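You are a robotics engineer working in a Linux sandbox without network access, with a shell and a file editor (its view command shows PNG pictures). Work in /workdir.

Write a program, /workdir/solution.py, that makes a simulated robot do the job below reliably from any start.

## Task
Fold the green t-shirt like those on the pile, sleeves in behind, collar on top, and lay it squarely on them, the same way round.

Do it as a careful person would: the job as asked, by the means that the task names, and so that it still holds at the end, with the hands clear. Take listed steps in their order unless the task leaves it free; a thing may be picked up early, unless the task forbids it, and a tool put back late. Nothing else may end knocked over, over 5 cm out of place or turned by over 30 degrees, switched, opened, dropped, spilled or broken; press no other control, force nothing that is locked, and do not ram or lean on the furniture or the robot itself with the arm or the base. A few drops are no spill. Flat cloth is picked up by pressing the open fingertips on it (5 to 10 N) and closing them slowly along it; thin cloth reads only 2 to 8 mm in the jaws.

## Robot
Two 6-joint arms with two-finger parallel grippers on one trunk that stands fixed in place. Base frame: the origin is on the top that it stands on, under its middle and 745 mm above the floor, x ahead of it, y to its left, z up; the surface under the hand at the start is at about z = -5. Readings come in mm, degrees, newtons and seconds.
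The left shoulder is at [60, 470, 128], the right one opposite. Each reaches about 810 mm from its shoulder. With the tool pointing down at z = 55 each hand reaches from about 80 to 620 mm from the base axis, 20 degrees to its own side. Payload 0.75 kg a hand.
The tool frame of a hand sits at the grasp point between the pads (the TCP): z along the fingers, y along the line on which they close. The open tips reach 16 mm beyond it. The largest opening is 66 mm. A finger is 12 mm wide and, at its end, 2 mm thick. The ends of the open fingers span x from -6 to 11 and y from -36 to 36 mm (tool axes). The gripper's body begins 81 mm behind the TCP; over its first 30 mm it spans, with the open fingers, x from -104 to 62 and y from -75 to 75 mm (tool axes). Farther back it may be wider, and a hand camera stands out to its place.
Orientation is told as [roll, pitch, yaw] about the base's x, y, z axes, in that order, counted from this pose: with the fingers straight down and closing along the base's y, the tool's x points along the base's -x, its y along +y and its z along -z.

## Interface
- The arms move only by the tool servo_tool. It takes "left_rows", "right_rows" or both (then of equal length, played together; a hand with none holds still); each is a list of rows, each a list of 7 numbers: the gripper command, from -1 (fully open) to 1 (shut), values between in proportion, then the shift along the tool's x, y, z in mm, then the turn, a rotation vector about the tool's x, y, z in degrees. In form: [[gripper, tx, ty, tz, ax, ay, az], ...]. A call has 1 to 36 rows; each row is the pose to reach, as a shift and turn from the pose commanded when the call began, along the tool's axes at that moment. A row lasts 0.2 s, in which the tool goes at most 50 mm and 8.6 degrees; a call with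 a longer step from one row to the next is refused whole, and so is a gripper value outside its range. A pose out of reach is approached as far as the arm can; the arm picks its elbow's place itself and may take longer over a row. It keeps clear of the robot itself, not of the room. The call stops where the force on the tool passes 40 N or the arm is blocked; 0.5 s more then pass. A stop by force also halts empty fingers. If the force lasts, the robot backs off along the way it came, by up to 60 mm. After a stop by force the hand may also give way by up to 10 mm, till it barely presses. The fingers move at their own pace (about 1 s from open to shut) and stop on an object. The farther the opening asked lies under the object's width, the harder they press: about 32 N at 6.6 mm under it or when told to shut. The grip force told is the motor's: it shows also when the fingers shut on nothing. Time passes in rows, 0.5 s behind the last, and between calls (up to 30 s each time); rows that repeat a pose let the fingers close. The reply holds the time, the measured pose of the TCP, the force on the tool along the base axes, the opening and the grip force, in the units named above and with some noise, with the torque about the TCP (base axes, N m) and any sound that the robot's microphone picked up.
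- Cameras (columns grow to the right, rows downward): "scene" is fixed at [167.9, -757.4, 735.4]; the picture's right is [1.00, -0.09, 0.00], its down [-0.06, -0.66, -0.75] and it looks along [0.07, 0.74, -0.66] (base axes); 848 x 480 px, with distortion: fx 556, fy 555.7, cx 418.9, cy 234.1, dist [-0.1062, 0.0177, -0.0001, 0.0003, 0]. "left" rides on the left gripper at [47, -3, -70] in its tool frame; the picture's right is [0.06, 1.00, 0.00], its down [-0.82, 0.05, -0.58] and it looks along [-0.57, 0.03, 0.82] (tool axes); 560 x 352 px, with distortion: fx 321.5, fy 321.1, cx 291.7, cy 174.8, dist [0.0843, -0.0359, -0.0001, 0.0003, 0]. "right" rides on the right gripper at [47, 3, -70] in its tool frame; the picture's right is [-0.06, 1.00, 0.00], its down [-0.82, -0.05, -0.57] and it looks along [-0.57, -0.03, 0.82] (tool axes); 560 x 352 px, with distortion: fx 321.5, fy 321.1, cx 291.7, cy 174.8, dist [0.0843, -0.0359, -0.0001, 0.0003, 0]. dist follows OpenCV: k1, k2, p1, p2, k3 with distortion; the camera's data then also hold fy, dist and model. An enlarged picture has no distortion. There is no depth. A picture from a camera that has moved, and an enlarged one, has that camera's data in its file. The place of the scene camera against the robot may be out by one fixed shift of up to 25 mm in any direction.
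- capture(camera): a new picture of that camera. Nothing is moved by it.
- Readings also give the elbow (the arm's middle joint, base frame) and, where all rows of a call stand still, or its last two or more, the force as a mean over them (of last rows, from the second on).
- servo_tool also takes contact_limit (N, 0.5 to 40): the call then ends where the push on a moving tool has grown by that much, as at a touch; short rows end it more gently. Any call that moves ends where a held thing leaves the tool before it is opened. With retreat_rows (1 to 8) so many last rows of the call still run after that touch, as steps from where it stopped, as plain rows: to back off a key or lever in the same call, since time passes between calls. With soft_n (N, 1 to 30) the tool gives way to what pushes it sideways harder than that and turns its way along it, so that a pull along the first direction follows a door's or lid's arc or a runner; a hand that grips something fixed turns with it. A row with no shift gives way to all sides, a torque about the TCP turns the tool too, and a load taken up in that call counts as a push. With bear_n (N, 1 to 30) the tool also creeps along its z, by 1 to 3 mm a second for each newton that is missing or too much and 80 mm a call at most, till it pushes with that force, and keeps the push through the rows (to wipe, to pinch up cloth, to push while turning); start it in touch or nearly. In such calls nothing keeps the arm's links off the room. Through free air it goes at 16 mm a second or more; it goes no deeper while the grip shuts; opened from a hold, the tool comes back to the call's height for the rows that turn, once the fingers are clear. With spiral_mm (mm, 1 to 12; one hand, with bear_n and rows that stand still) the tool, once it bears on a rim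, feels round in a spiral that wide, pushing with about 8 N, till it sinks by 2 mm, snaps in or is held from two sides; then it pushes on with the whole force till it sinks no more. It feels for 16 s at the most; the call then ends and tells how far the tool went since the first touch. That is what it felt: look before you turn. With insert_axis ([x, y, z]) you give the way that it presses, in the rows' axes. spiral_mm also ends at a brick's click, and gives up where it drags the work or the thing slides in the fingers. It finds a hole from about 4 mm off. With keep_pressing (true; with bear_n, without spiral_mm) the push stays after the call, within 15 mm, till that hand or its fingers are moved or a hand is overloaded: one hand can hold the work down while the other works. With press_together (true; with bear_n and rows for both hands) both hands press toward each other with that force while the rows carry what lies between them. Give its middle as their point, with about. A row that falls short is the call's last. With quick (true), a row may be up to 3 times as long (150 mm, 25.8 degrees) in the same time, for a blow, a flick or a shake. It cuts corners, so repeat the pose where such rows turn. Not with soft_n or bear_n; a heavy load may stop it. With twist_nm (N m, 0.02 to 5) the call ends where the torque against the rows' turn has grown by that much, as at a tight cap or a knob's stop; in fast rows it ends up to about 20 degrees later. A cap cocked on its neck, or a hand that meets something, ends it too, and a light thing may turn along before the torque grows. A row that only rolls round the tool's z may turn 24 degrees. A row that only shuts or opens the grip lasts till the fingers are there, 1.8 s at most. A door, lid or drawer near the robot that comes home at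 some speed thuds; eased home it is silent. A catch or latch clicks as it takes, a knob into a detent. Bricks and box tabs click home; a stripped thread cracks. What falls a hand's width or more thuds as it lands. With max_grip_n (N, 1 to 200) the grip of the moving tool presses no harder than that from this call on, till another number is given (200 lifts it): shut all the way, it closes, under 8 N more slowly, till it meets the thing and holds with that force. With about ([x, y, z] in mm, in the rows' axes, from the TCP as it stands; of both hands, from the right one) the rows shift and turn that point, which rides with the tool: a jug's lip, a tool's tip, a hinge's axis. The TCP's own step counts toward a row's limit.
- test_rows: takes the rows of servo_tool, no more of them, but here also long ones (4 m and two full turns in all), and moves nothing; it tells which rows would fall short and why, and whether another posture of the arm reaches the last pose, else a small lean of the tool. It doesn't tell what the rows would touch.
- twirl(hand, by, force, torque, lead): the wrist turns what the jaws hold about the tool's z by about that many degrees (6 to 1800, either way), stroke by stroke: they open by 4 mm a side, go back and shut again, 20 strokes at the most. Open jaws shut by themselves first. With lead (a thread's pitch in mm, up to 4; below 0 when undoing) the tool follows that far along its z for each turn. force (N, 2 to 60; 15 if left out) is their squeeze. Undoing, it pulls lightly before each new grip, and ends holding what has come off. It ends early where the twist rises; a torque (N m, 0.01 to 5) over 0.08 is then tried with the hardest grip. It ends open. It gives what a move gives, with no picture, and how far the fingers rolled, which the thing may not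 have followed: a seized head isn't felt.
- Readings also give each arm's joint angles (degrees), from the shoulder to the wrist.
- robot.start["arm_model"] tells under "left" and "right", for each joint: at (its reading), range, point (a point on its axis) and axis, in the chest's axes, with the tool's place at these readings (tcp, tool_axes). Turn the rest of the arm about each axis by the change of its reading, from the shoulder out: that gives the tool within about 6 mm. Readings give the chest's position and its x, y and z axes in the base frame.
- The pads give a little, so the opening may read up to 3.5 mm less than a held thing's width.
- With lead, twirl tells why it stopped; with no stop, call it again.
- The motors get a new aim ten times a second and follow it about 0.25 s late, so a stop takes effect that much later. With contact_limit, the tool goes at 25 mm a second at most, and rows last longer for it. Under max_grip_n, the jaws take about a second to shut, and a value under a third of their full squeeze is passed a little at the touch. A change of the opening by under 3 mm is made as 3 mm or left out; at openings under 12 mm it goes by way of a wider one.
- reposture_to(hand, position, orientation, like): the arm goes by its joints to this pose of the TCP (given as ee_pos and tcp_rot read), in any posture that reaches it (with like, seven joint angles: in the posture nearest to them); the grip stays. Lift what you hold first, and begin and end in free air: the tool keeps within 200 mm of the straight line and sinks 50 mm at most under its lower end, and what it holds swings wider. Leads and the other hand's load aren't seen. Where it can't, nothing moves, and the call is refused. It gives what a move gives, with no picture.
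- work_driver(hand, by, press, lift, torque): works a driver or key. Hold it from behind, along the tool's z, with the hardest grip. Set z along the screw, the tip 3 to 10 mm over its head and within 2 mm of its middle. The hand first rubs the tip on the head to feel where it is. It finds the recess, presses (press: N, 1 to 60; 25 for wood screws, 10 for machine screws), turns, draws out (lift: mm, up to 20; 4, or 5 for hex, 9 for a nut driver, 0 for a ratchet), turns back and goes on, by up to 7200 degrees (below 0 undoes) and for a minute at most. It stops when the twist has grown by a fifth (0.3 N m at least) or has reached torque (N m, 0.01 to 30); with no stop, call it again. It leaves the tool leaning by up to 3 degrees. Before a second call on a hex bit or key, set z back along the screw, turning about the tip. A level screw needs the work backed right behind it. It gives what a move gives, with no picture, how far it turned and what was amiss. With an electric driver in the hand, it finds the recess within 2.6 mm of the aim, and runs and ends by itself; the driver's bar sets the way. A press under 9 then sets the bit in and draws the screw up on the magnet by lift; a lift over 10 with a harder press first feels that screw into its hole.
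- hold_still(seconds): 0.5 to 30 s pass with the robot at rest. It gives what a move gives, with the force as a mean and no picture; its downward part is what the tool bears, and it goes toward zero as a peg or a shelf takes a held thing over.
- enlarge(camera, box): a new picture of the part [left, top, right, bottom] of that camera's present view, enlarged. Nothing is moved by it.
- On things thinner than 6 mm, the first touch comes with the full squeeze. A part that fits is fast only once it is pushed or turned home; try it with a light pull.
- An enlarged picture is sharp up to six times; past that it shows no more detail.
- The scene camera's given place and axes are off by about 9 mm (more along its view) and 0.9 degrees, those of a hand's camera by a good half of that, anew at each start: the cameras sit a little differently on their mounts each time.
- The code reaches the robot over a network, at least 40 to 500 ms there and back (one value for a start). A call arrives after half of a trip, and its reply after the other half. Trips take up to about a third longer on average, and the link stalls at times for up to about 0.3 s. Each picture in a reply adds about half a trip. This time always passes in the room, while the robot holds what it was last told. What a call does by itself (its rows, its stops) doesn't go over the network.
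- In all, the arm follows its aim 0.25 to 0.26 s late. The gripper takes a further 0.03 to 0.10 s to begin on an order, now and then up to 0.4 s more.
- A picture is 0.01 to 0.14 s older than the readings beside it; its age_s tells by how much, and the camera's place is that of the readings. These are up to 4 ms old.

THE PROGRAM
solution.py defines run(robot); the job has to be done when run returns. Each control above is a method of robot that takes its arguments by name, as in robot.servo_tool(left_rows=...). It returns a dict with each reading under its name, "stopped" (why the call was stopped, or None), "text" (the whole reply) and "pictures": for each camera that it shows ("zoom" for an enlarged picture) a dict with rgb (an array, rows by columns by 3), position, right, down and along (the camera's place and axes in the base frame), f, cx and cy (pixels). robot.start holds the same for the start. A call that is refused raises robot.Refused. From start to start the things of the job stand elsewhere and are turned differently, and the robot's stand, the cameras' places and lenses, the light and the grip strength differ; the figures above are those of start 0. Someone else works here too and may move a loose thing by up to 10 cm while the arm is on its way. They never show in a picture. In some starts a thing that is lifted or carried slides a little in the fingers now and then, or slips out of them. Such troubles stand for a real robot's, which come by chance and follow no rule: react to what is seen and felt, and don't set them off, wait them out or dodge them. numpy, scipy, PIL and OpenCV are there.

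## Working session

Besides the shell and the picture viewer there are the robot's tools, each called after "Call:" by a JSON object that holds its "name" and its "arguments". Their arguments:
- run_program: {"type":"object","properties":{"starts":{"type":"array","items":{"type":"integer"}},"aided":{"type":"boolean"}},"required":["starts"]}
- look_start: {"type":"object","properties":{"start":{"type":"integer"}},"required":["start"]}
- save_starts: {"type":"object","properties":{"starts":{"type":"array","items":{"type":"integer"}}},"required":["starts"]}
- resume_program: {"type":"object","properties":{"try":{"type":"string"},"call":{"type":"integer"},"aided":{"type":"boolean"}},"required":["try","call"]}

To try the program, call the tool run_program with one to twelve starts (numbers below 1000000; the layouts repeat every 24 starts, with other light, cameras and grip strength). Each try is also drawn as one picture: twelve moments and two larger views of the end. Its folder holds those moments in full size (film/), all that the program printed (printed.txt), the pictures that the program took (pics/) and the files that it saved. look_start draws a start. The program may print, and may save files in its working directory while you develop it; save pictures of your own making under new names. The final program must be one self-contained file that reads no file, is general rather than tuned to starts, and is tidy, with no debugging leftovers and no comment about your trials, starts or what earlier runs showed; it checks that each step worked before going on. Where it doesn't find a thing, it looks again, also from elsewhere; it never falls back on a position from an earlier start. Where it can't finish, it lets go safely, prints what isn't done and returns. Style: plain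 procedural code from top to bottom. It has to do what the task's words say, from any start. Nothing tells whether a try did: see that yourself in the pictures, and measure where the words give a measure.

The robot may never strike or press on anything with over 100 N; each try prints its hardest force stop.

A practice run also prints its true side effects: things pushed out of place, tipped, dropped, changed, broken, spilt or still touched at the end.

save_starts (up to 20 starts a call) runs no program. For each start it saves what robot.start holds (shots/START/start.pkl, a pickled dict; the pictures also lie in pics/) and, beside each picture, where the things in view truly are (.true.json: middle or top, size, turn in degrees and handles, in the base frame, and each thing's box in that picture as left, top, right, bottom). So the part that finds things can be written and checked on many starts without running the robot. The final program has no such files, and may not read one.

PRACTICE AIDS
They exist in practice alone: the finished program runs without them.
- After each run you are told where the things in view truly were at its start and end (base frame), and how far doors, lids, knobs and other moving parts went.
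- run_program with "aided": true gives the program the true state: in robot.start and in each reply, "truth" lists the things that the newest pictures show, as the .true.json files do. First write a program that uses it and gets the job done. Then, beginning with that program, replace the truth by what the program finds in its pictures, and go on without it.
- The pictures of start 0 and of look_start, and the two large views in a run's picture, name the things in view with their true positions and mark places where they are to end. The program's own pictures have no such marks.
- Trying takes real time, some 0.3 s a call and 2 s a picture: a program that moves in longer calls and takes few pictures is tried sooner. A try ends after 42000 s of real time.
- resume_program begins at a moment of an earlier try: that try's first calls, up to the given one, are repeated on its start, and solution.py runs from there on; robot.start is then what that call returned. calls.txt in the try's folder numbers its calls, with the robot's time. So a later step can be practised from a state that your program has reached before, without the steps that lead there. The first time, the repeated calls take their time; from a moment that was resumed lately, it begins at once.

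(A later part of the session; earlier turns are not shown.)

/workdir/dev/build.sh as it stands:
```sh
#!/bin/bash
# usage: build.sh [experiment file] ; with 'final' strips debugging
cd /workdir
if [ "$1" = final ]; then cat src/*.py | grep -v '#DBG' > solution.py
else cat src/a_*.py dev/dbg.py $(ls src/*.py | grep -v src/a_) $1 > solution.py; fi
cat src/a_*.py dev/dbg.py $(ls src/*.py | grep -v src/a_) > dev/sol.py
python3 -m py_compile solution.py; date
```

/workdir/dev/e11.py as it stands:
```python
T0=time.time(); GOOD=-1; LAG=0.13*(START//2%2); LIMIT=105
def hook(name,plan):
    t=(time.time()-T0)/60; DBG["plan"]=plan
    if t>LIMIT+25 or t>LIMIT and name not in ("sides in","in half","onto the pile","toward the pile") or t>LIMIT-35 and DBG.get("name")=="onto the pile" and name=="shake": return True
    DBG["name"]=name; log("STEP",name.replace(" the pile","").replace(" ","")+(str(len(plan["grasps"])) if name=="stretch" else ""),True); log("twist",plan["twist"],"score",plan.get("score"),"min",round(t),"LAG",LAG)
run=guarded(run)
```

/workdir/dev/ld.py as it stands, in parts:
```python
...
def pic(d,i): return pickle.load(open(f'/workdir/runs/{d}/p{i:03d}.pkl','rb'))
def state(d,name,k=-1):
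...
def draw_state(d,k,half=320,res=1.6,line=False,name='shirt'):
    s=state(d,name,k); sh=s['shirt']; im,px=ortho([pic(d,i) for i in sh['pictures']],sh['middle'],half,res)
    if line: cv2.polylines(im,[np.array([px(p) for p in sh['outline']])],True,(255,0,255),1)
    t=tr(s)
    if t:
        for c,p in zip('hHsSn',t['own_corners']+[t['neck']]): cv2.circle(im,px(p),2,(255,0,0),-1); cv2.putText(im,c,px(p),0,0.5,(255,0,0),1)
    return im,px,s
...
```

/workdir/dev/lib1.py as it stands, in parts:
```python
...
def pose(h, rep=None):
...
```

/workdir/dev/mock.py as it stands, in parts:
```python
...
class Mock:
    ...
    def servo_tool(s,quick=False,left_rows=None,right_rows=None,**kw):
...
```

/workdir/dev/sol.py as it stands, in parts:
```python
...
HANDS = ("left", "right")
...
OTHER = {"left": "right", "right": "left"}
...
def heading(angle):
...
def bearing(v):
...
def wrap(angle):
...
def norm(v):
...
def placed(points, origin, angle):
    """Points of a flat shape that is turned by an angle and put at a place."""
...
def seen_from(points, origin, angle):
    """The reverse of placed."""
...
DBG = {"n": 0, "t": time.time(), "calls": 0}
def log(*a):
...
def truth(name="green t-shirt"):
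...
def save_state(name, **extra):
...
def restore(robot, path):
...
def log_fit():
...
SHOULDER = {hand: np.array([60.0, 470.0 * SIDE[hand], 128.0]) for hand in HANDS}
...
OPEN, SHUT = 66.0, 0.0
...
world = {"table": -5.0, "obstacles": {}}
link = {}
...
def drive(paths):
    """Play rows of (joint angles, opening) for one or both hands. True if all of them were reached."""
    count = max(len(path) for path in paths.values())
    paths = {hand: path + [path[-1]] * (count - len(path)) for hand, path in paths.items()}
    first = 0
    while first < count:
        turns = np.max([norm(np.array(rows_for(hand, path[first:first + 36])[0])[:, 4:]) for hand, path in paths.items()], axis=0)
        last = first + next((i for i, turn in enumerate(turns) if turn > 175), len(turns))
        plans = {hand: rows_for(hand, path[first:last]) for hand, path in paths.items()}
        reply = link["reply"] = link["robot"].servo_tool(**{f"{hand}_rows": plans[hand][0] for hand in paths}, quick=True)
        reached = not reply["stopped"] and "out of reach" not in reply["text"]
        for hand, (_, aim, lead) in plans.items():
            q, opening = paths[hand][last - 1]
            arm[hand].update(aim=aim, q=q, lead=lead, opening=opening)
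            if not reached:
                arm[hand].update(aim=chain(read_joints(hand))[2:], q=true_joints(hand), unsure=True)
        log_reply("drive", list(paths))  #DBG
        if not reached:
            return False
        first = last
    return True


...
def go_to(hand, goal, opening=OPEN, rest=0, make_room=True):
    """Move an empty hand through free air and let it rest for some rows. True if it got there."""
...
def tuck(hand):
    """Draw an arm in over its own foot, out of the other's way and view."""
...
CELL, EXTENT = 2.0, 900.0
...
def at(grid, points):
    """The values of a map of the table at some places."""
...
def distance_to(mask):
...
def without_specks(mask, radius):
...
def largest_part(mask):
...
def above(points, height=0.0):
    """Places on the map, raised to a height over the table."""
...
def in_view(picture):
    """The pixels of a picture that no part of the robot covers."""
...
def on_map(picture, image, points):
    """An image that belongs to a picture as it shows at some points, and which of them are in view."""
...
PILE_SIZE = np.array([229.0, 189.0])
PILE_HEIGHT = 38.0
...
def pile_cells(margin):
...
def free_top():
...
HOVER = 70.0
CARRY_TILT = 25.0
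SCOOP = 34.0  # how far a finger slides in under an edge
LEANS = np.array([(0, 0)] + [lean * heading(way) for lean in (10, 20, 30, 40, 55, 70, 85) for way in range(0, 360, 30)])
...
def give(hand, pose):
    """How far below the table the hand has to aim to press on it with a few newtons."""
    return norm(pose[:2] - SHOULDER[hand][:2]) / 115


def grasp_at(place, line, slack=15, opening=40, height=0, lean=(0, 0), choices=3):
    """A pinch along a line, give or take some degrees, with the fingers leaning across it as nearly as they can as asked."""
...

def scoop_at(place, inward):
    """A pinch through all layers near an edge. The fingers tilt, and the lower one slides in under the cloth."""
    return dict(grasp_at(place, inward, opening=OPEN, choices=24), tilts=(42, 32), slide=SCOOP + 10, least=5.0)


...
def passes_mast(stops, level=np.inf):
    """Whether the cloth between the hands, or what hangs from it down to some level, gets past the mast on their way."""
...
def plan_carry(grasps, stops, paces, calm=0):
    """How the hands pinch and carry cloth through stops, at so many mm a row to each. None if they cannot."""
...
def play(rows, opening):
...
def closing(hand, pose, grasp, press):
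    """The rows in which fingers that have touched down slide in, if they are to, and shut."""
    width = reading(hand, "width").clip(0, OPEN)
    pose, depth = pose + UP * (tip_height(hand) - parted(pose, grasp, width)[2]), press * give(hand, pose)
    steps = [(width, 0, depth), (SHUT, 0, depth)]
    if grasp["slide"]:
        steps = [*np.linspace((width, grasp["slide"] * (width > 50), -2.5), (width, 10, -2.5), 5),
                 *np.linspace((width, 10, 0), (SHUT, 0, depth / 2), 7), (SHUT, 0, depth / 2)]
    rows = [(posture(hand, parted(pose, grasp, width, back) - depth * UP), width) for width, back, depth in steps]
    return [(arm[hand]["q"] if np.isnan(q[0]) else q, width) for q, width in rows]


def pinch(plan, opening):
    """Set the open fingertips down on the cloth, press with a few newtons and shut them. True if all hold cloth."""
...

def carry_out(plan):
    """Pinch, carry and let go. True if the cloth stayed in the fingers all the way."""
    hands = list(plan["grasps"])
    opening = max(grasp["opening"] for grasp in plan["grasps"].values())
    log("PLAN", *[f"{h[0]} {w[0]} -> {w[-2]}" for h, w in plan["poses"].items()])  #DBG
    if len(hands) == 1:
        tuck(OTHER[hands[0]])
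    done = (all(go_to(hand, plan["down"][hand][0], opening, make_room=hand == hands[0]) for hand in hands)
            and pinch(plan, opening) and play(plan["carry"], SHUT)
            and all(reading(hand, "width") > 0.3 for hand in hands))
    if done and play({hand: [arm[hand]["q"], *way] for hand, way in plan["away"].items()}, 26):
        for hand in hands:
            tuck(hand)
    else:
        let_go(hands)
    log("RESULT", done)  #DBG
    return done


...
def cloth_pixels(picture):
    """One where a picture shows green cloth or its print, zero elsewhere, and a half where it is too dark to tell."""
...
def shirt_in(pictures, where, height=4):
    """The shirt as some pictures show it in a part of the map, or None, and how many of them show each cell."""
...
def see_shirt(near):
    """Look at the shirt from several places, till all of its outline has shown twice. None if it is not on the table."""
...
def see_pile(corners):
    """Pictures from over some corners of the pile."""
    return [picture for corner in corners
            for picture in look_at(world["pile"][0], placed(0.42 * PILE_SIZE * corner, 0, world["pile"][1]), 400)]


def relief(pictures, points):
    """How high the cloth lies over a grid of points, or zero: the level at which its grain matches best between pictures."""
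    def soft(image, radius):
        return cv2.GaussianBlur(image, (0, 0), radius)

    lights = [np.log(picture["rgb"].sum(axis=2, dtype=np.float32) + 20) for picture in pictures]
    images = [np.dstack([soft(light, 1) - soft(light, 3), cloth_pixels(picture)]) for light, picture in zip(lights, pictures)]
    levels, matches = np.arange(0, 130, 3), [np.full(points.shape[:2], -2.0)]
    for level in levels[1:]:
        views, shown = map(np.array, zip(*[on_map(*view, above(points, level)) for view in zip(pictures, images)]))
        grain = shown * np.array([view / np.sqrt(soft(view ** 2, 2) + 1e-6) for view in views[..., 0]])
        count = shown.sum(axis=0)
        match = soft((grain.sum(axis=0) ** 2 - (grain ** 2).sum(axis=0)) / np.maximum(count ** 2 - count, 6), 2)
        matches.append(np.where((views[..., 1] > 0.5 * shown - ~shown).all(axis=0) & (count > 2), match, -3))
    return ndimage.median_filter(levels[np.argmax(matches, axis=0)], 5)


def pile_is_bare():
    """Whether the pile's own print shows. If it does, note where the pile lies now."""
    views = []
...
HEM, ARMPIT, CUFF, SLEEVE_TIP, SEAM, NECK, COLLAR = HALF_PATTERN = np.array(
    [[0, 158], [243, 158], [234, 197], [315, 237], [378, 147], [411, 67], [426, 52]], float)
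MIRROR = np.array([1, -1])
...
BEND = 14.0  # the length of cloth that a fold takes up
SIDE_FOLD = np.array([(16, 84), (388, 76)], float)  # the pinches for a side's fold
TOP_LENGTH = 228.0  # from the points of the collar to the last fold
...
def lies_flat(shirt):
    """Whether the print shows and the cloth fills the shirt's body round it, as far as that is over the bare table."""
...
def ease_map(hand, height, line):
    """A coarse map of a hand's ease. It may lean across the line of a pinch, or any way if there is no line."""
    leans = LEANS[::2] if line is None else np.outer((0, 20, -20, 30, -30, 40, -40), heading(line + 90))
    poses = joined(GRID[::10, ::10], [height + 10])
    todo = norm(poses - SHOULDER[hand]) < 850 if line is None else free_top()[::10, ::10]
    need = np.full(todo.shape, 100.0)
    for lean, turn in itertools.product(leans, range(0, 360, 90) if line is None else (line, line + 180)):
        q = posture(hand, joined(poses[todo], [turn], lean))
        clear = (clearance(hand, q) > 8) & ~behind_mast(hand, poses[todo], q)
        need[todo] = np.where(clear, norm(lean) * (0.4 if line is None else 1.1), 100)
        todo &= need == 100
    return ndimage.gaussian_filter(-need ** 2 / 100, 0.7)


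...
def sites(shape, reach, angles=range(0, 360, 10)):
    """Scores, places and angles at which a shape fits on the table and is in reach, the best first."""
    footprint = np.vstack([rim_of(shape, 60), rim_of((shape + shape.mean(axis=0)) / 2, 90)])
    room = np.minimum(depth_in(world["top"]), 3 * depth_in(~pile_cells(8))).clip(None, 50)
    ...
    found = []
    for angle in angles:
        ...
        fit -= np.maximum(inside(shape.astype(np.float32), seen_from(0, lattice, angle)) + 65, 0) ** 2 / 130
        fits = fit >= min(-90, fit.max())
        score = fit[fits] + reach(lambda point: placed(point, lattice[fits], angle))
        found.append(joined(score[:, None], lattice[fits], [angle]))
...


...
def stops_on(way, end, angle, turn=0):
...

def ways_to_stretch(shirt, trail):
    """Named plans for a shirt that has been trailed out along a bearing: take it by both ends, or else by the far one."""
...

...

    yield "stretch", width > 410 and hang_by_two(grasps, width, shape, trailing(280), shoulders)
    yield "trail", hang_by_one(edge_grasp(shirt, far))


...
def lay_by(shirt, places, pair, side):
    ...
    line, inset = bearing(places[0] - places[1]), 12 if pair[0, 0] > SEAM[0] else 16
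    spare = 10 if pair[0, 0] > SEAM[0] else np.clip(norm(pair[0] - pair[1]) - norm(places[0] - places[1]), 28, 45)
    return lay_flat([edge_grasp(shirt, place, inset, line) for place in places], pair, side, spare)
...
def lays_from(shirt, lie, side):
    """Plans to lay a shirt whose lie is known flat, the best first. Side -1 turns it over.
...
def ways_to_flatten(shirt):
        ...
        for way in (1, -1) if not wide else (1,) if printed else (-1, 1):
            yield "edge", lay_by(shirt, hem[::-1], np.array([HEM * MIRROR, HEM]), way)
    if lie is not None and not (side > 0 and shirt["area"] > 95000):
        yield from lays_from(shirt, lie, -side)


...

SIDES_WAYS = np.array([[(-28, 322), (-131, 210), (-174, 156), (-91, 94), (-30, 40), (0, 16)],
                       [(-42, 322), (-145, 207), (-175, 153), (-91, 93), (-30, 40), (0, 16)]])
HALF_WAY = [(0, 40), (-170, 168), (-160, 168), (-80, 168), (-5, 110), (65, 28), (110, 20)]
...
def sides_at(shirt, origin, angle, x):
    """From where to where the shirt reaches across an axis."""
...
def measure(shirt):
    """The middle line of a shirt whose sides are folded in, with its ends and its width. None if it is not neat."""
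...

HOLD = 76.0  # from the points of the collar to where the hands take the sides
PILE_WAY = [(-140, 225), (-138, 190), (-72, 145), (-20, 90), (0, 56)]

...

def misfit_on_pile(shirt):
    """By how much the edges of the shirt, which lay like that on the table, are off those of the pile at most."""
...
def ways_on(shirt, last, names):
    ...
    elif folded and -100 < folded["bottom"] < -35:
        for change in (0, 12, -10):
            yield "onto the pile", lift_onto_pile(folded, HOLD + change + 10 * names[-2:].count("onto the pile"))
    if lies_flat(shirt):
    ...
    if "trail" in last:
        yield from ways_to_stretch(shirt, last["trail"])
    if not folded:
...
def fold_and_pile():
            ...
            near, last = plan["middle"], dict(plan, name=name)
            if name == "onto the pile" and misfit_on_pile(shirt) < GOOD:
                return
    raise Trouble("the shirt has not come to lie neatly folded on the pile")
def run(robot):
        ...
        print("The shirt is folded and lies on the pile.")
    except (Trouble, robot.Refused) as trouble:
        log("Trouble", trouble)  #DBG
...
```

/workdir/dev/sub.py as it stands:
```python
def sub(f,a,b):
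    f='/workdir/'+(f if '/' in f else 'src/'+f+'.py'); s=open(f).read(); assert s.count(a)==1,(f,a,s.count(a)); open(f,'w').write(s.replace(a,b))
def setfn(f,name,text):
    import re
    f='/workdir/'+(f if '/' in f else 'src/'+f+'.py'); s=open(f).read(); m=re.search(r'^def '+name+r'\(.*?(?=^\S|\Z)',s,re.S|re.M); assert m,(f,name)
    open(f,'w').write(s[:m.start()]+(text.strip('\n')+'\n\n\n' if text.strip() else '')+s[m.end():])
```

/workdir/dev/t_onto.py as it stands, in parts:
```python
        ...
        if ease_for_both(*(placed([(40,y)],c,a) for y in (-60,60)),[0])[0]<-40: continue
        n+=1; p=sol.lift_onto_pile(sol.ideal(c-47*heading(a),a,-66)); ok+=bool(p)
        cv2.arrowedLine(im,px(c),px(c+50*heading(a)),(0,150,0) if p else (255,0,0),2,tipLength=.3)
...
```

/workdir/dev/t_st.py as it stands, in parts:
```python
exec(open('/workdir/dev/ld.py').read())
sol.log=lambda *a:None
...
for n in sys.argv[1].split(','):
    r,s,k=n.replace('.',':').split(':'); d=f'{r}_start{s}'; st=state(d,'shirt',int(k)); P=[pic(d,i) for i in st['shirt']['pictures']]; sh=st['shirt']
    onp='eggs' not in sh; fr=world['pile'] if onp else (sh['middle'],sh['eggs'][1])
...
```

View /workdir/v/m.png

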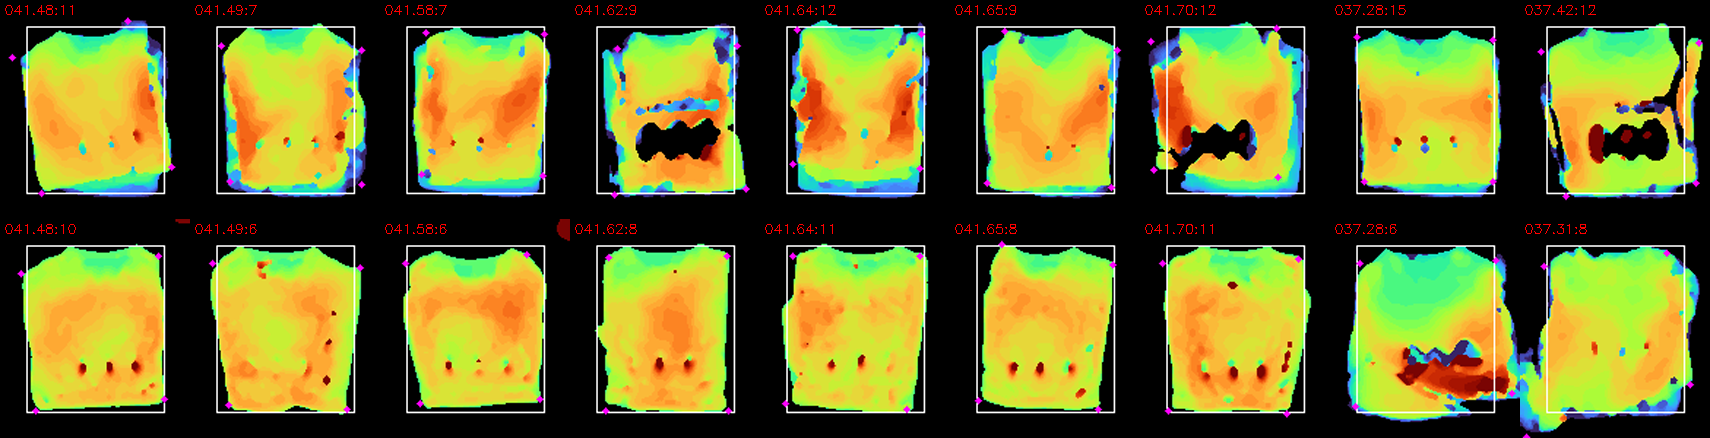

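```bash
cd /workdir; export OMP_NUM_THREADS=1; cat > /tmp/ed.py <<'E'
exec(open('/workdir/dev/sub.py').read())
# relief + check
setfn('g_shirt','relief','''def relief(pictures, points):
    """How high the cloth lies over a grid of points, or zero: the level at which its grain matches best between pictures."""
    def soft(image, radius):
        return cv2.GaussianBlur(image, (0, 0), radius)

    images = []
    for picture in pictures:
        light = np.log(picture["rgb"].sum(axis=2, dtype=np.float32) + 20)
        bare = without_specks((cloth_pixels(picture) < 0.5) & (in_view(picture) > 0), 24)
        images.append(np.dstack([soft(light, 1) - soft(light, 3), ~ndimage.binary_fill_holes(~bare)]))
    levels, matches = np.arange(0, 130, 3), [np.full(points.shape[:2], -2.0)]
    for level in levels[1:]:
        views, shown = map(np.array, zip(*[on_map(*view, above(points, level)) for view in zip(pictures, images)]))
        grain = shown * np.array([view / np.sqrt(soft(view ** 2, 2) + 1e-6) for view in views[..., 0]])
        count = shown.sum(axis=0)
        match = soft((grain.sum(axis=0) ** 2 - (grain ** 2).sum(axis=0)) / np.maximum(count ** 2 - count, 6), 2)
        matches.append(np.where((shown * views[..., 1] < 0.5).all(axis=0) & (count > 2), match, -3))
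    return ndimage.median_filter(levels[np.argmax(matches, axis=0)], 5)
''')
sub('g_shirt','placed(0.42 * PILE_SIZE * corner, 0, world["pile"][1]), 400)','placed(0.42 * PILE_SIZE * corner, 0, world["pile"][1]), 420)')
setfn('i_fold','misfit_on_pile','''def misfit_on_pile(pictures):
    """The worst of the shirt's faults on the pile, as a share of what is allowed."""
    local = np.mgrid[-170:170:CELL, -150:150:CELL].transpose(1, 2, 0)
    shirt = len(pictures) > 2 and shirt_in(pictures, pile_cells(100), PILE_HEIGHT + 32)[0]
    if not (shirt and shirt["eggs"]):
        return np.inf
    heights = relief(pictures, placed(local, *world["pile"]))
    cloth, thick = (ndimage.binary_fill_holes(largest_part(without_specks(heights > level, 5))) for level in (0, PILE_HEIGHT + 9))
    beyond = (np.abs(local) - PILE_SIZE / 2).max(axis=-1)
    rear, right = local[thick].min(axis=0, initial=0) + PILE_SIZE / 2
    left = PILE_SIZE[1] / 2 - local[thick, 1].max(initial=0)
    faults = {"sticks out": (beyond - 6 * (heights < 33))[cloth].max(initial=0) / 13,
              "falls short": max(rear, left, right, left + right) / 20,
              "not square": (~thick)[(beyond < -20) & (local[..., 0] < 50)].mean() / 0.05,
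              "lumpy": (heights[cloth] > PILE_HEIGHT + 58).sum() / 300,
              "askew": abs(wrap(shirt["eggs"][1] - world["pile"][1])) / 10,
              "off the middle": abs(seen_from(shirt["eggs"][0], *world["pile"])[1]) / 20}
    log("CHECK", {name: round(float(fault), 2) for name, fault in faults.items()}, np.array([rear, left, right]))  #DBG
    return max(faults.values())
''')
sub('j_main','''            if name == "onto the pile" and misfit_on_pile(shirt) < GOOD:
                return''','''            if name == "onto the pile":
                pictures = see_pile([(1.3, 1.4), (-1.3, 1.4), (-0.4, 0), (-1.3, -1.4), (1.3, -1.4), (0.4, 0)])
                save_state("shirt", shirt=dict(pictures=pictures, middle=world["pile"][0])); log_fit()  #DBG
                if misfit_on_pile(pictures) <= 1:
                    return''')
# moving
sub('c_move','''        reply = link["reply"] = link["robot"].servo_tool(**{f"{hand}_rows": plans[hand][0] for hand in paths}, quick=True)
        reached = not reply["stopped"] and "out of reach" not in reply["text"]
''','''        try:
            reply = link["reply"] = link["robot"].servo_tool(**{f"{hand}_rows": plans[hand][0] for hand in paths}, quick=True)
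            reached = not reply["stopped"] and "out of reach" not in reply["text"]
        except link["robot"].Refused:
            log("REFUSED")  #DBG
            reached = False
''')
sub('f_carry','''def carry_out(plan):''','''def come_over(plan, opening):
    """Bring the hands over their pinches, in whichever order they get past each other."""
    for order in (list(plan["down"]), list(plan["down"])[::-1]):
        tuck(OTHER[order[0]])
        if all(go_to(hand, plan["down"][hand][0], opening, make_room=False) for hand in order):
            return True
    return False


def carry_out(plan):''')
sub('f_carry','''    if len(hands) == 1:
        tuck(OTHER[hands[0]])
    done = (all(go_to(hand, plan["down"][hand][0], opening, make_room=hand == hands[0]) for hand in hands)
            and pinch(plan, opening) and play(plan["carry"], SHUT)
''','''    done = (come_over(plan, opening) and pinch(plan, opening) and play(plan["carry"], SHUT)
''')
sub('f_carry','norm(pose[:2] - SHOULDER[hand][:2]) / 115','1.8 + norm(pose[:2] - SHOULDER[hand][:2]) / 165')
sub('f_carry','''CARRY_TILT = 25.0
SCOOP = 34.0  # how far a finger slides in under an edge''','''CARRY_TILT = 35.0
SCOOP = 34.0  # how far a finger slides to get under an edge''')
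setfn('f_carry','scoop_at','''def scoop_at(edge, inward, depth):
    """A pinch through all layers, so far in from an edge. The fingers tilt, and the lower one slides in under the cloth."""
    grasp = grasp_at(edge + depth * heading(inward), inward, opening=OPEN, choices=24)
    return dict(grasp, tilts=(42, 32), slide=depth + 10, least=5.0)
''')
sub('f_carry','''        steps = [*np.linspace((width, grasp["slide"] * (width > 50), -2.5), (width, 10, -2.5), 5),
                 *np.linspace((width, 10, 0), (SHUT, 0, depth / 2), 7), (SHUT, 0, depth / 2)]''','''        outside, under = (grasp["slide"] - np.array([0, SCOOP])) * (width > 50)
        steps = [*np.linspace((width, outside, -2.5), (width, under, -2.5), 5),
                 *np.linspace((width, under, 0), (SHUT, 0, 0), 7), (SHUT, 0, 0)]''')
# spreading
sub('h_spread','''        fits = fit >= min(-90, fit.max())
''','''        stays_up = at(world["top"], lattice[:, None] + placed(footprint, 0, angle)).mean(axis=1) > 0.72
        fits = stays_up & (fit >= min(-90, fit.max()))
''')
sub('h_spread','''    todo = norm(poses - SHOULDER[hand]) < 850 if line is None else free_top()[::10, ::10]
''','''    where = free_top() if line is not None else distance_to(world["top"]) < 40 + 10 * height
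    todo = where[::10, ::10] & (norm(poses - SHOULDER[hand]) < 850)
''')
sub('h_spread','np.clip(norm(pair[0] - pair[1]) - norm(places[0] - places[1]), 28, 45)','max(norm(pair[0] - pair[1]) - norm(places[0] - places[1]), 28)')
sub('h_spread','def ways_to_stretch(shirt, trail):','def ways_to_stretch(shirt, trail, least):')
sub('h_spread','width > 410 and','width > least and')
sub('j_main','ways_to_stretch(shirt, last["trail"])','ways_to_stretch(shirt, last["trail"], 410 - 40 * names[-2:].count("trail"))')
sub('h_spread','''np.array([HEM * MIRROR, HEM]), way)
''','''np.array([HEM * MIRROR, HEM]), way)
        if wide:
            yield from lays_from(shirt, np.r_[hem.mean(axis=0), bearing(hem[1] - hem[0]) + 90], 1 if printed else -1)
''')
# folds
sub('g_shirt','[(16, 84), (388, 76)]','[(16, 90), (388, 78)]')
sub('i_fold','''[[(-28, 322), (-131, 210), (-174, 156), (-91, 94), (-30, 40), (0, 16)],
                       [(-42, 322), (-145, 207), (-175, 153), (-91, 93), (-30, 40), (0, 16)]]''','''[[(-37, 326), (-140, 217), (-184, 164), (-96, 99), (-32, 42), (0, 16)],
                       [(-48, 326), (-151, 211), (-181, 158), (-94, 96), (-31, 41), (0, 16)]]''')
sub('i_fold','''HOLD = 76.0  # from the points of the collar to where the hands take the sides
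PILE_WAY = [(-140, 225), (-138, 190), (-72, 145), (-20, 90), (0, 56)]''','''HOLD = 76.0  # from an end of the folded shirt to where the hands take its sides
LAYING = np.array([(-1, 1.1), (-0.99, 0.87), (-0.51, 0.58), (-0.14, 0.22), (0, 0)])  # (ahead, height) in shares of what hangs''')
setfn('i_fold','lift_onto_pile','''def move_packet(packet, hold, middle, way, level=0, short=0):
    """A plan to take the folded shirt by its sides and to lay it down, the hanging end first, with its collar some way.

    The hands hold it so far from the collar or, below zero, from the fold. They may stop short of where that end belongs.
    """
    origin, angle, x = packet["origin"], packet["angle"], packet["top" if hold > 0 else "bottom"] - hold
    edges, hanging = packet["sides"](x), packet["top"] - packet["bottom"] - abs(hold)
    grasps = [scoop_at(placed((x, y), origin, angle), angle + inward, min(45, np.ptp(edges) / 2 - 40))
              for y, inward in zip(edges, (90, -90))]
    places = np.array([grasp["place"] for grasp in grasps])
    ends = placed(seen_from(places, origin, angle) - ((packet["bottom"] + packet["top"]) / 2 - 2, 0), middle, way)
    hands = HANDS[::-1] if np.diff(places[:, 1] + 2 * ends[:, 1]) > 0 else HANDS
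    laying = LAYING * (hanging - short, hanging) + (0, level + 18)
    turn, pull, (back, top), shares = wrap(way - angle), 180 * (hold < 0), laying[0], np.array([0.25, 0.5, 0.75, 1])
    straight = np.linspace(places.mean(axis=0), ends.mean(axis=0) + (back + 15) * heading(way + pull), 5)[1:]
    for detour in (0, 70, 140):
        swung = placed((places - places.mean(axis=0))[:, None], straight + np.outer(4 * shares * (1 - shares), (detour, 0)), shares * turn)
        stops = {hand: stops_on([(0, 45), (-25, 135), (-35, top)], places[i], angle + pull)
                 + [(*point, top, share * turn) for point, share in zip(swung[i], shares)]
                 + stops_on(laying, ends[i], way + pull, turn) for i, hand in enumerate(hands)}
        plan = passes_mast(stops, 100) and plan_carry(dict(zip(hands, grasps)), stops, (30, 45, 45, 60, 60, 60, 60, 40, 20, 35, 35, 35), 8)
        if plan:
            return dict(plan, middle=middle, way=way, hold=hold)
    return None


def lift_onto_pile(packet, more=0):
    """A plan to lay the folded shirt on the pile, held so much more from its end than usual."""
    middle, way = world["pile"]
    aside = 8 * heading(way + 90) * np.sign(middle @ heading(way + 90))
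    options = [(HOLD, 0, 0), (HOLD, 1, 12), (HOLD + 14, 1, 6), (-HOLD, 0, 0), (-HOLD - 18, 1, 6)]
    plans = (move_packet(packet, hold + np.sign(hold) * more, middle + shift * aside, way, PILE_HEIGHT, short) for hold, shift, short in options)
    return next(filter(None, plans), None)
''')
sub('j_main','''        for change in (0, 12, -10):
            yield "onto the pile", lift_onto_pile(folded, HOLD + change + 10 * names[-2:].count("onto the pile"))''','''        yield "onto the pile", lift_onto_pile(folded, 10 * names[-2:].count("onto the pile"))''')
sub('j_main','except (Trouble, robot.Refused) as trouble','except (Trouble, robot.Refused) as trouble')
E
python3 /tmp/ed.py; dev/build.sh dev/e11.py; cat > dev/t_chk.py <<'E'
exec(open('/workdir/dev/ld.py').read())
for n in sys.argv[1].split(','):
    r,s,k=n.replace('.',':').split(':'); d=f'{r}_start{s}'; st=state(d,'shirt',int(k)); P=[pic(d,i) for i in st['shirt']['pictures']]; L=['']
    sol.log=lambda *a:L.append(f"{list(a[1].values())} {a[2]}"); print(n,round(misfit_on_pile(P),2),L[-1])
E
python3 dev/t_chk.py 041.48:11,041.49:7,041.58:7,041.62:9,041.64:12,041.65:9,041.70:12,$(python3 dev/idx.py 037 onto 0 | sed 's/^/037./; s/,/,037./g');  WHY=1 timeout 400 python3 dev/t_onto.py 47 6;  timeout 200 python3 dev/t_onto.py 25,44 12
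```

```text
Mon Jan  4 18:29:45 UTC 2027
041.48:11 1.07 [0.73, 0.23, 0.34, 0.06, 0.95, 1.07] [ 4.5 -5.5 -7.5]
041.49:7 1.65 [1.65, 0.53, 0.48, 0.11, 0.5, 0.06] [  4.5  10.5 -21.5]
041.58:7 0.62 [0.42, 0.62, 0.19, 0.07, 0.41, 0.33] [12.5 10.5 -5.5]
041.62:9 1.5 [1.5, 0.82, 0.53, 0.1, 0.11, 0.83] [  0.5  16.5 -13.5]
041.64:12 0.82 [0.58, 0.82, 0.42, 0.06, 0.01, 0.63] [16.5  6.5  4.5]
041.65:9 0.65 [0.58, 0.65, 0.04, 0.02, 0.33, 0.14] [-5.5 12.5  0.5]
041.70:12 1.5 [1.5, 0.82, 0.38, 0.06, 0.34, 1.25] [  8.5 -17.5  16.5]
037.26:10 1.19 [1.19, -0.07, 0.2, 0.01, 0.24, 0.32] [ -1.5 -13.5  -7.5]
037.26:18 1.54 [1.04, 0.12, 0.47, 1.54, 0.46, 0.3] [ 2.5 -7.5 -9.5]
037.28:6 2.42 [2.42, -0.38, 1.06, 2.16, 0.69, 1.12] [ -7.5  -7.5 -29.5]
037.28:15 0.58 [0.58, 0.42, 0.0, 0.15, 0.23, 0.07] [ 8.5  0.5 -7.5]
037.29:11 3.65 [3.65, -0.17, 0.55, 0.0, 0.44, 0.2] [-19.5 -29.5  -3.5]
037.31:8 3.65 [3.65, -0.57, 0.0, 0.02, 0.25, 0.26] [-21.5 -27.5 -11.5]
037.31:20 1.5 [1.5, -0.28, 0.03, 0.17, 0.68, 0.14] [-15.5  -5.5 -13.5]
037.33:6 4.03 [2.88, -0.88, 4.03, 0.0, 0.85, 0.32] [-17.5 -23.5 -21.5]
037.37:11 0.73 [0.58, 0.23, 0.33, 0.0, 0.73, 0.11] [ 4.5 -1.5 -7.5]
037.37:19 2.42 [2.42, 0.23, 1.48, 0.18, 0.59, 0.44] [  4.5 -15.5 -29.5]
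037.39:15 2.12 [2.12, -0.17, 0.15, 0.08, 0.3, 1.56] [ -3.5 -11.5 -27.5]
037.42:12 1.81 [1.81, -0.07, 0.01, 0.03, 0.16, 0.7] [ -1.5  -3.5 -21.5]
037.45:8 2.96 [2.12, 0.42, 0.23, 2.96, 0.13, 0.37] [  8.5  -7.5 -23.5]
47 [ -48. -231.] 26 2 6 54 {'l6:hit': 142, 'l6:q6': 81, 'all': 70, 'l11:hit': 53, 'rpinch': 48, 'l5:q6': 42, 'l6:q5<': 39, 'l5:q5<': 31, 'l5:hit': 20}
25 [  45. -215.] -34 7 12 14 {'all': 77, 'l': 72, 'rpinch': 53, 'arms': 37, 'r': 28, 'lpinch': 15, 'mast': 8}
44 [ -18. -205.] 15 6 12 17 {'l': 110, 'all': 92, 'rpinch': 62, 'lpinch': 27, 'r': 26, 'mast': 14}
```

```bash
cd /workdir; cat dev/sc.sh dev/e10.py dev/e.py | cut -c1-260; cat dev/dbg.py | cut -c1-200 | grep -v '^$' | head -60
```

```text
#!/bin/bash
# sc.sh 'extra statements' : builds the resume experiment dev/e.py and plans it offline
cd /workdir; (cat dev/e10.py dev/e.py; echo "$1") > /tmp/e.py; dev/build.sh /tmp/e.py
OMP_NUM_THREADS=1 python3 -c "
exec(open('solution.py').read())
import gzip,re; s=pickle.load(gzip.open(re.findall(r'\"(/work.*?)\"',open('dev/e.py').read())[0])); world.update(s['world']); [arm[h].update(s['arm'][h]) for h in HANDS]; p=mkplan(s); print(p['twist'],p['off'],len(p['carry']['left'])); [print(h,w[0],w[-2],w[-1
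def filmed(plan,n):
    hands=list(plan["grasps"]); opening=max(g["opening"] for g in plan["grasps"].values())
    log("PLAN", *[f"{h[0]} {w[0]} -> {w[-2]}" for h, w in plan["poses"].items()])
    for h in hands: go_to(h,plan["down"][h][0],opening,make_room=h==hands[0])
    pinch(plan,opening); N=len(plan["carry"][hands[0]])
    for i in range(0,N,n):
        play({h:w[i:i+n] for h,w in plan["carry"].items()},SHUT); cam="scene"
        r=link["robot"].capture(camera=cam); cv2.imwrite(f"f{DBG['calls']:03d}.png",r["pictures"][cam]["rgb"][...,::-1])
    log("TRUE held",seen_from(np.array(truth()["own_corners"])[:,:2],*world["pile"]).round().tolist())
    drive({hand: [(q, 26) for q in (arm[hand]["q"], *way)] for hand, way in plan["away"].items()})
    for h in hands: tuck(h)
def log_shape(shirt):
    p=measure(shirt); t=truth(); o,a=(p["origin"],p["angle"]) if p else shirt["eggs"]
    log("TRUE shape",*[seen_from(np.array(t[k])[...,:2],o,a).round().astype(int).tolist() for k in ("corners","own_corners","neck")],round(t["top_z"]-world["table"]))
def mkplan(s): return lift_onto_pile(measure(s["shirt"]))
@guarded
def run(robot):
    s=restore(robot,"/workdir/runs/037_start33/state_204_shirt.pkz")
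    filmed(mkplan(s),5); log("TRUE own",seen_from(np.array(truth()["own_corners"])[:,:2],*world["pile"]).round().tolist()); log("TRUE misfit",misfit_on_pile(s["shirt"]))
import os, pickle, time, copy
np.set_printoptions(precision=1, suppress=True, linewidth=200)
IN_RUN = "_start" in os.getcwd() or "/runs/" in os.getcwd()
START = int("".join(itertools.takewhile(str.isdigit, os.getcwd().split("start")[-1]))) if IN_RUN else -1
DBG = {"n": 0, "t": time.time(), "calls": 0}
def log(*a):
    if IN_RUN:
        with open("log.txt", "a") as f: print(*a, file=f)
    else: print(*a)
def truth(name="green t-shirt"):
    ts = [x for x in DBG.get("truth") or [] if x["name"] == name]
    return max(ts, key=lambda x: x["centre"][2]) if ts else None
def log_reply(tag, hands):
    r = link["reply"]; now = time.time()
    import sys
    tag = sys._getframe(2).f_code.co_name
    extra = [l for l in r["text"].split("\n") if l and not l.startswith(("time_s", "left_", "right_", "chest", "stops so far", "left joints", "right joints"))]
    for h in hands:
        p = tool_pose(h, arm[h]["q"])[0]; m = tool_pose(h, true_joints(h))[0]
        log(f"  #{DBG['calls']} {tag} t={r['time_s']:.1f} {h[0]} {p} err {m-p} F {r[h+'_wrist_force']} w {r[h+'_width']} g {r[h+'_gripper_force']} real {now-DBG['t']:.0f}")
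        with open("joints.txt", "a") as f: print(DBG["calls"], tag, h, *np.round(np.r_[arm[h]["q"], true_joints(h)], 2), file=f)
    if extra: log("   >>", extra)
    DBG["t"] = now
def log_picture(p):
    DBG["n"] += 1; p["id"] = DBG["n"]; p["truth"] = DBG.get("truth")
    pickle.dump(p, open(f"p{DBG['n']:03d}.pkl", "wb"))
def save_state(name, **extra):
    if not IN_RUN: return
    def slim(v):
        if isinstance(v, dict): return v["id"] if "rgb" in v and "id" in v else {k: slim(x) for k, x in v.items()}
        if isinstance(v, list): return [slim(x) for x in v]
        return v
    import gzip
    pickle.dump(dict(arm=arm, world=world, calls=DBG["calls"], time=link["reply"]["time_s"], truth=DBG.get("truth"), **slim(extra)), gzip.open(f"state_{DBG['calls']:03d}_{name}.pkz", "wb", 1))
    log(f"STATE {name} call {DBG['calls']} t={link['reply']['time_s']} pic {DBG['n']} {time.strftime('%H:%M:%S')}", {k: v for k, v in (truth() or {}).items() if k in ("own_corners", "neck", "lies_open
class Spy:
    def __init__(self, robot): self._r = robot; DBG["truth"] = robot.start.get("truth")
    def __getattr__(self, k):
        v = getattr(self._r, k)
        if k in ("start", "Refused"): return v
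        def f(**kw):
            DBG["calls"] += 1
            r = v(**kw)
            if r.get("truth"): DBG["truth"] = r["truth"]
            return r
        return f
def guarded(f):
    def run(robot):
        try: f(Spy(robot))
        except Exception:
            import traceback; log("CRASH", traceback.format_exc())
    return run
def restore(robot, path):
    import gzip
    s = pickle.load(gzip.open(path)); link.update(robot=robot, reply=robot.start); world.update(s["world"]); DBG["calls"] = s["calls"]
    for h in HANDS: arm[h].update(s["arm"][h])
    return s
def log_fit():
    t, p = truth(), truth("folded green t-shirt")
    if t and p:
```

```bash
cd /workdir; export OMP_NUM_THREADS=1; cat > dev/e.py <<'E'
def virt(shirt,hold):
    p=measure(shirt); mid=placed(((p["top"]+p["bottom"])/2,0),p["origin"],p["angle"])
    return next(filter(None,(move_packet(p,hold,mid+d,p["angle"]+t) for d in ((20,-20),(-30,0),(0,40)) for t in (0,20,-20))),None)
def mkplan(s): return virt(s["shirt"],-HOLD)
def log_target(plan):
    t=truth(); log("TRUE target",*[seen_from(np.array(t[k])[...,:2],plan["middle"],plan["way"]).round().astype(int).tolist() for k in ("corners","own_corners","neck")],round(t["top_z"]-world["table"]))
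@guarded
def run(robot):
    s=restore(robot,"/workdir/runs/037_start33/state_204_shirt.pkz"); shirt=s["shirt"]
    plan=virt(shirt,-HOLD); log("STEP virt True"); carry_out(plan); shirt=see_shirt(plan["middle"]); log_target(plan)
    plan=lift_onto_pile(measure(shirt)); log("STEP onto True"); carry_out(plan)
    pictures = see_pile([(1.3, 1.4), (-1.3, 1.4), (-0.4, 0), (-1.3, -1.4), (1.3, -1.4), (0.4, 0)])
    save_state("shirt", shirt=dict(pictures=pictures, middle=world["pile"][0])); log_fit(); misfit_on_pile(pictures)
E
dev/sc.sh '' | cut -c1-200
```

```text
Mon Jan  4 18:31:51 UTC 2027
MEASURE -72 162 offset [11.8 24.5] [185. 192. 197. 199. 201. 203. 206. 208. 212. 211. 207. 185.]
3.552713678800501e-15 30.0 25
right [121.5  95.2   3.9  74.7   8.4  30.9] [143.2  74.2  18.   74.7   8.4  30.9] [129.3  50.5  60.5  74.7   8.4  30.9]
left [175.8 188.4   1.9  59.7 -21.2 -36.3] [197.5 167.4  18.   59.7 -17.6 -30.2] [211.4 191.1  60.5  59.7 -17.6 -30.2]
```

Call:
{"name": "resume_program", "arguments": {"try": "037_start33", "call": 204, "aided": true}}

```text
start 33: the program ran to its end; ended at 439 s after 15 calls; force stops 0; side effects: none; picture: runs/042_start33/film.png
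truly, at the start (base frame, mm): green t-shirt middle [99.0, 229.0, 19.0], its own corners (two of the hem, then the upper outer ends) [[44.0, 222.0, 0.0], [104.0, 234.0, -1.0], [112.0, 161.0, -1.0], [90.0, 352.0, -1.0]], the middle of its top edge [153.0, 250.0, -1.0], 22% lying open; washing basket middle [524.0, -251.0, 63.0], turned -80.0 degrees; folded green t-shirt middle [165.0, -208.0, 29.0], turned -88.0 degrees; folded green t-shirt middle [165.0, -220.0, 8.0], turned -91.0 degrees; porch cactus middle [473.0, 769.0, 78.0], turned -84.0 degrees
truly, at the end (base frame, mm): green t-shirt middle [185.0, 95.0, 13.0], its own corners (two of the hem, then the upper outer ends) [[303.0, 155.0, 7.0], [207.0, 11.0, -1.0], [234.0, 104.0, 9.0], [221.0, 30.0, 16.0]], the middle of its top edge [283.0, 30.0, -1.0], 31% lying open; folded green t-shirt middle [165.0, -208.0, 29.0], turned -88.0 degrees; folded green t-shirt middle [165.0, -220.0, 8.0], turned -91.0 degrees
```

```bash
cd /workdir; export OMP_NUM_THREADS=1; grep -E 'TRUE|MEAS|Error' runs/042_start33/log.txt | cut -c1-200; python3 - <<'E'
s=open('/workdir/runs/042_start33/log.txt').read(); import re
print('\n'.join(re.sub(' +',' ',l)[:130] for l in s.split('\n') if 'pinch' in l or 'play' in l))
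E
python3 dev/up.py 042 33:0 1 350 190; cp v/m.png v/m1.png;  python3 dev/up.py 037 33:5 1 350 190; python3 -c "
import cv2,numpy as np; cv2.imwrite('v/m.png',np.hstack([cv2.imread('v/m.png'),cv2.imread('v/m1.png')]))"
```

```text
MEASURE -72 162 offset [11.8 24.5] [185. 192. 197. 199. 201. 203. 206. 208. 212. 211. 207. 185.]
TRUE target [[52, 112], [-104, 72], [-102, -113], [88, -118]] [[59, 97], [48, -76], [25, 18], [51, -53]] [104, -22] 51
MEASURE -73 155 offset [17.7 37.2] [183. 190. 191. 191. 190. 194. 211. 221. 226. 222. 204. 192.]
TypeError: 'NoneType' object is not subscriptable
 #208 play t=414.9 r [108.2 63.4 26.4] err [ 1.3 -0.2 4.8] F [0.6, -4.4, 8.8] w 66.0 g 0.0 real 2
 #208 play t=414.9 l [198.7 222.7 29.4] err [2.3 0.7 2. ] F [-1.1, 6.4, 16.8] w 64.4 g 0.1 real 2
 #209 pinch t=418.1 r [121.6 86.4 14.3] err [4.7 5.7 8.3] F [0.8, 5.0, 6.5] w 9.9 g 21.9 real 27
 #209 pinch t=418.1 l [183.3 196.4 9.9] err [-0.7 -3.7 4.6] F [-1.3, 3.3, 14.8] w 8.6 g 11.0 real 27
 #210 play t=423.7 r [143.4 65.4 28.8] err [ 5.9 -0.9 1.8] F [1.4, -2.3, 1.5] w 9.2 g 20.3 real 67
 #210 play t=423.7 l [204.3 174. 28.3] err [-2.6 -3.1 1.6] F [-0.5, -3.7, 2.0] w 7.6 g 9.3 real 67
 #211 play t=425.1 r [129.5 41.6 71.3] err [ 0.3 1.5 -8.8] F [1.8, 6.4, -1.3] w 26.4 g 0.2 real 11
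 #211 play t=425.1 l [218.1 197.8 70.8] err [-0. 0.2 -4.9] F [-0.4, 0.3, -3.8] w 25.7 g 0.1 real 11
```

View /workdir/v/m.png

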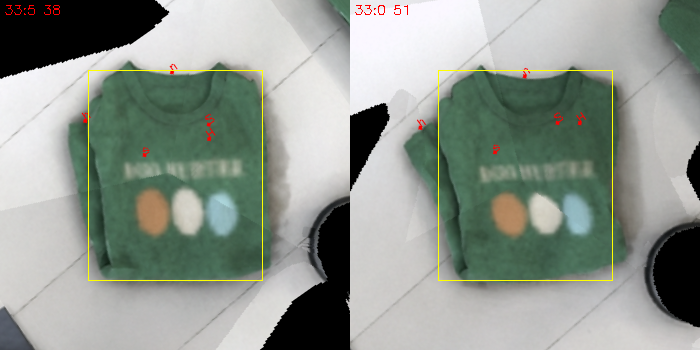

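```bash
cd /workdir; cat > dev/meas.py <<'E'
# meas.py RUNS : strip -> packet measures
import sys,glob,re,numpy as np
for r in sys.argv[1:]:
  for d in sorted(glob.glob(f'/workdir/runs/{r}_start*')):
    out=''
    for b in open(d+'/log.txt').read().split('\nSTEP ')[1:]:
        n=b.split()[0]
        if n in('sidesin','inhalf','aside','onto') and 'RESULT True' in b:
            m=re.findall(r'^MEASURE (\S+) (\S+) offset \[(.*?)\] \[(.*?)\]',b,re.M); c=re.findall(r"^CHECK (\{.*\})",b,re.M)
            if n=='sidesin': out+='\n'+d.split('start')[1]
            if n=='onto': c=eval(c[0]) if c else {'-':9}; k=max(c,key=c.get); out+=f' | ONTO {k} {c[k]}'
            elif m: o,w=(np.array(v.split(),float) for v in m[0][2:]); out+=f' | {m[0][0]} {m[0][1]} off {o[0]:.0f},{o[1]:.0f} w {w.min():.0f}-{w.max():.0f} ({w[0]:.0f},{w[5]:.0f},{w[10]:.0f})'
            else: out+=' | none'
    print(out,end='')
E
python3 dev/meas.py 037 041 | sed 's/ | ONTO - 9//'
```

```text
26 | -261 171 off 9,12 w 172-188 (187,181,175) | -60 162 off 2,3 w 181-207 (181,189,202)
26 | -267 167 off 6,4 w 161-165 (165,163,161) | -63 155 off 6,6 w 163-191 (163,179,187)
27 | -268 156 off 7,17 w 148-183 (183,162,160) | -69 167 off 6,2 w 168-197 (168,174,194)
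28 | -261 164 off 5,3 w 168-184 (184,171,170) | -67 160 off 11,10 w 182-208 (182,205,203)
28 | -268 166 off -5,-9 w 167-180 (180,173,167) | -62 159 off -6,-8 w 174-193 (175,179,190)
29 | -263 163 off 7,15 w 174-188 (188,178,177) | -68 156 off -1,5 w 179-202 (180,190,190)
29 | -277 160 off -2,7 w 133-158 (158,149,137)
31 | -272 151 off 15,-11 w 161-178 (176,161,174) | -86 148 off 11,-4 w 166-191 (166,185,183)
31 | -269 163 off -14,-15 w 159-176 (176,164,159) | -66 163 off -15,-18 w 167-198 (167,180,190)
33 | -270 163 off -3,3 w 165-174 (171,169,172) | -72 162 off 12,24 w 185-212 (185,203,207)
33 | -268 165 off 1,6 w 166-204 (204,184,178)
33 | -263 178 off -9,-7 w 183-209 (183,198,209)
37 | -280 160 off -3,-4 w 165-179 (179,173,166) | -68 162 off -7,-11 w 175-195 (175,185,195)
37 | -269 174 off -5,4 w 180-195 (195,186,191) | -56 163 off -9,-20 w 191-226 (192,208,226)
39 | -266 167 off -4,-9 w 169-173 (171,169,172) | -66 163 off -10,-3 w 180-209 (180,205,199)
39 | -262 163 off 0,5 w 154-183 (183,176,169) | -72 162 off 4,4 w 179-199 (179,189,196)
42 | -262 164 off -1,13 w 168-176 (176,168,176) | -64 164 off 0,1 w 171-213 (171,199,212)
43 | -261 153 off 6,-13 w 155-174 (161,160,174) | -80 152 off 19,18 w 165-238 (165,219,187)
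43 | -269 154 off 9,6 w 148-180 (180,148,167) | -75 157 off -7,-9 w 177-221 (177,208,199)
45 | -264 172 off 3,-6 w 165-192 (192,174,176) | -52 166 off -2,-1 w 178-220 (178,193,220)
48 | -260 169 off 14,15 w 175-180 (177,180,177) | -58 163 off 17,23 w 176-193 (180,187,190)
49 | -262 173 off -8,-14 w 154-177 (174,154,175) | -61 166 off -15,-14 w 160-203 (160,183,202)
51 | -261 171 off -16,-44 w 177-189 (189,185,177)
56 | -263 159 off 2,-10 w 141-167 (167,142,155) | -63 160 off 2,-4 w 142-189 (142,164,189)
56 | none
58 | -263 168 off -4,-4 w 150-161 (157,160,153) | -56 160 off 2,7 w 162-193 (162,183,192)
59 | none
62 | -251 170 off -4,-13 w 150-169 (150,169,162) | -65 166 off -8,-8 w 160-176 (162,169,169)
64 | -269 162 off 8,-2 w 159-171 (171,163,161) | -68 161 off 11,3 w 166-195 (166,187,181)
65 | -268 170 off -2,-13 w 157-166 (161,164,159) | -54 168 off -4,-17 w 159-173 (159,165,173)
70 | -265 169 off -3,-8 w 158-169 (168,164,167) | -55 168 off -3,-8 w 164-197 (164,184,196)
```

```bash
cd /workdir; export OMP_NUM_THREADS=1; cat > /tmp/t.py <<'E'
exec(open('/workdir/dev/ld.py').read())
import subprocess,re
for r in ('037','041'):
  for n in subprocess.check_output(f'python3 /workdir/dev/idx.py {r} sidesin -1',shell=True,text=True).strip().split(','):
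    s,k=n.split(':'); sh=state(f'{r}_start{s}','shirt',int(k))['shirt']; sh['room']=distance_to(~free_top()); lies_flat(sh)
    B=open(f'/workdir/runs/{r}_start{s}/log.txt').read().split('\nSTATE'); last=re.findall(r'^STEP (\S+)',B[int(k)],re.M)[-1][:5]
    hem=sides_at(sh,*sh['eggs'],-200); mid=sides_at(sh,*sh['eggs'],-70); side=re.findall(r'^PLAN . \[(.*?)\]',B[int(k)+1],re.M)[0].split()[:2]; sg=np.sign(seen_from(np.array(side,float),*sh['eggs'])[1])
    L=seen_from(sh['outline'],*sh['eggs']); tips=[L[(np.abs(L[:,1]-y)<45)][L[np.abs(L[:,1]-y)<45][:,0].argmax()][1] for y in (-52,52)]
    m=re.findall(r'^MEASURE (\S+) (\S+) offset \[(.*?)\] \[(.*?)\]',B[int(k)+2],re.M) if len(B)>int(k)+2 else []
    o,w=(np.array(v.split(),float) for v in m[0][2:]) if m else (np.zeros(2),np.zeros(1))
    print(n,last,round(sol.DBG['flat'][1],3),'hem',round(np.ptp(hem)),'mids',*[round(sg*v) for v in (hem.mean(),mid.mean(),np.mean(tips))],'->',(sg*o).round(),round(w.min()),round(w.max()))
E
python3 /tmp/t.py | sort -k3
```

```text
43:5 hem 0.882 hem 282 mids 9 14 23 -> [  6. -13.] 155 174
56:8 lefts 0.891 hem 290 mids 4 -4 17 -> [  2. -10.] 141 167
62:6 right 0.897 hem 278 mids 15 3 -3 -> [ -4. -13.] 150 169
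33:15 shoul 0.897 hem 298 mids 21 8 5 -> [-9. -7.] 183 209
29:8 shoul 0.9 hem 313 mids 3 3 2 -> [ -7. -15.] 174 188
51:8 stret 0.903 hem 82 mids 127 46 -2 -> [-16. -44.] 177 189
42:9 shoul 0.909 hem 302 mids 13 7 5 -> [  1. -13.] 168 176
33:10 shoul 0.911 hem 307 mids 7 4 0 -> [-1. -6.] 166 204
39:6 shoul 0.919 hem 300 mids -17 -9 -3 -> [4. 9.] 169 173
65:6 hem 0.921 hem 302 mids -21 -9 -1 -> [ 2. 13.] 157 166
29:15 shoul 0.921 hem 305 mids 6 3 -5 -> [ 2. -7.] 133 158
31:5 shoul 0.925 hem 297 mids -17 -9 5 -> [ 15. -11.] 161 178
27:4 shoul 0.927 hem 288 mids 7 8 -27 -> [ 7. 17.] 148 183
56:13 edge 0.928 hem 312 mids 11 -4 -28 -> [0. 0.] 0 0
39:12 shoul 0.929 hem 302 mids 2 3 3 -> [-0. -5.] 154 183
31:17 shoul 0.93 hem 306 mids -12 -6 4 -> [14. 15.] 159 176
64:9 shoul 0.932 hem 310 mids -19 -8 3 -> [-8.  2.] 159 171
28:3 edge 0.934 hem 285 mids -9 -6 16 -> [5. 3.] 168 184
59:4 lefts 0.935 hem 278 mids 7 2 -5 -> [0. 0.] 0 0
26:7 edge 0.936 hem 300 mids 0 2 15 -> [ -9. -12.] 172 188
49:4 lefts 0.939 hem 282 mids 21 3 -13 -> [ -8. -14.] 154 177
43:9 edge 0.941 hem 289 mids 18 6 -10 -> [9. 6.] 148 180
37:16 shoul 0.942 hem 306 mids 5 -2 -3 -> [ 5. -4.] 180 195
48:8 edge 0.947 hem 304 mids 0 -1 -4 -> [-14. -15.] 175 180
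45:5 hem 0.952 hem 307 mids -9 -4 7 -> [-3.  6.] 165 192
33:3 hem 0.952 hem 312 mids -17 -7 15 -> [-3.  3.] 165 174
28:12 shoul 0.955 hem 312 mids 2 1 -7 -> [5. 9.] 167 180
26:15 lefts 0.956 hem 311 mids -11 -5 13 -> [6. 4.] 161 165
70:9 hem 0.958 hem 307 mids -4 -3 -11 -> [3. 8.] 158 169
37:8 hem 0.96 hem 302 mids 2 1 0 -> [-3. -4.] 165 179
58:4 hem 0.965 hem 318 mids -2 -2 5 -> [-4. -4.] 150 161
```

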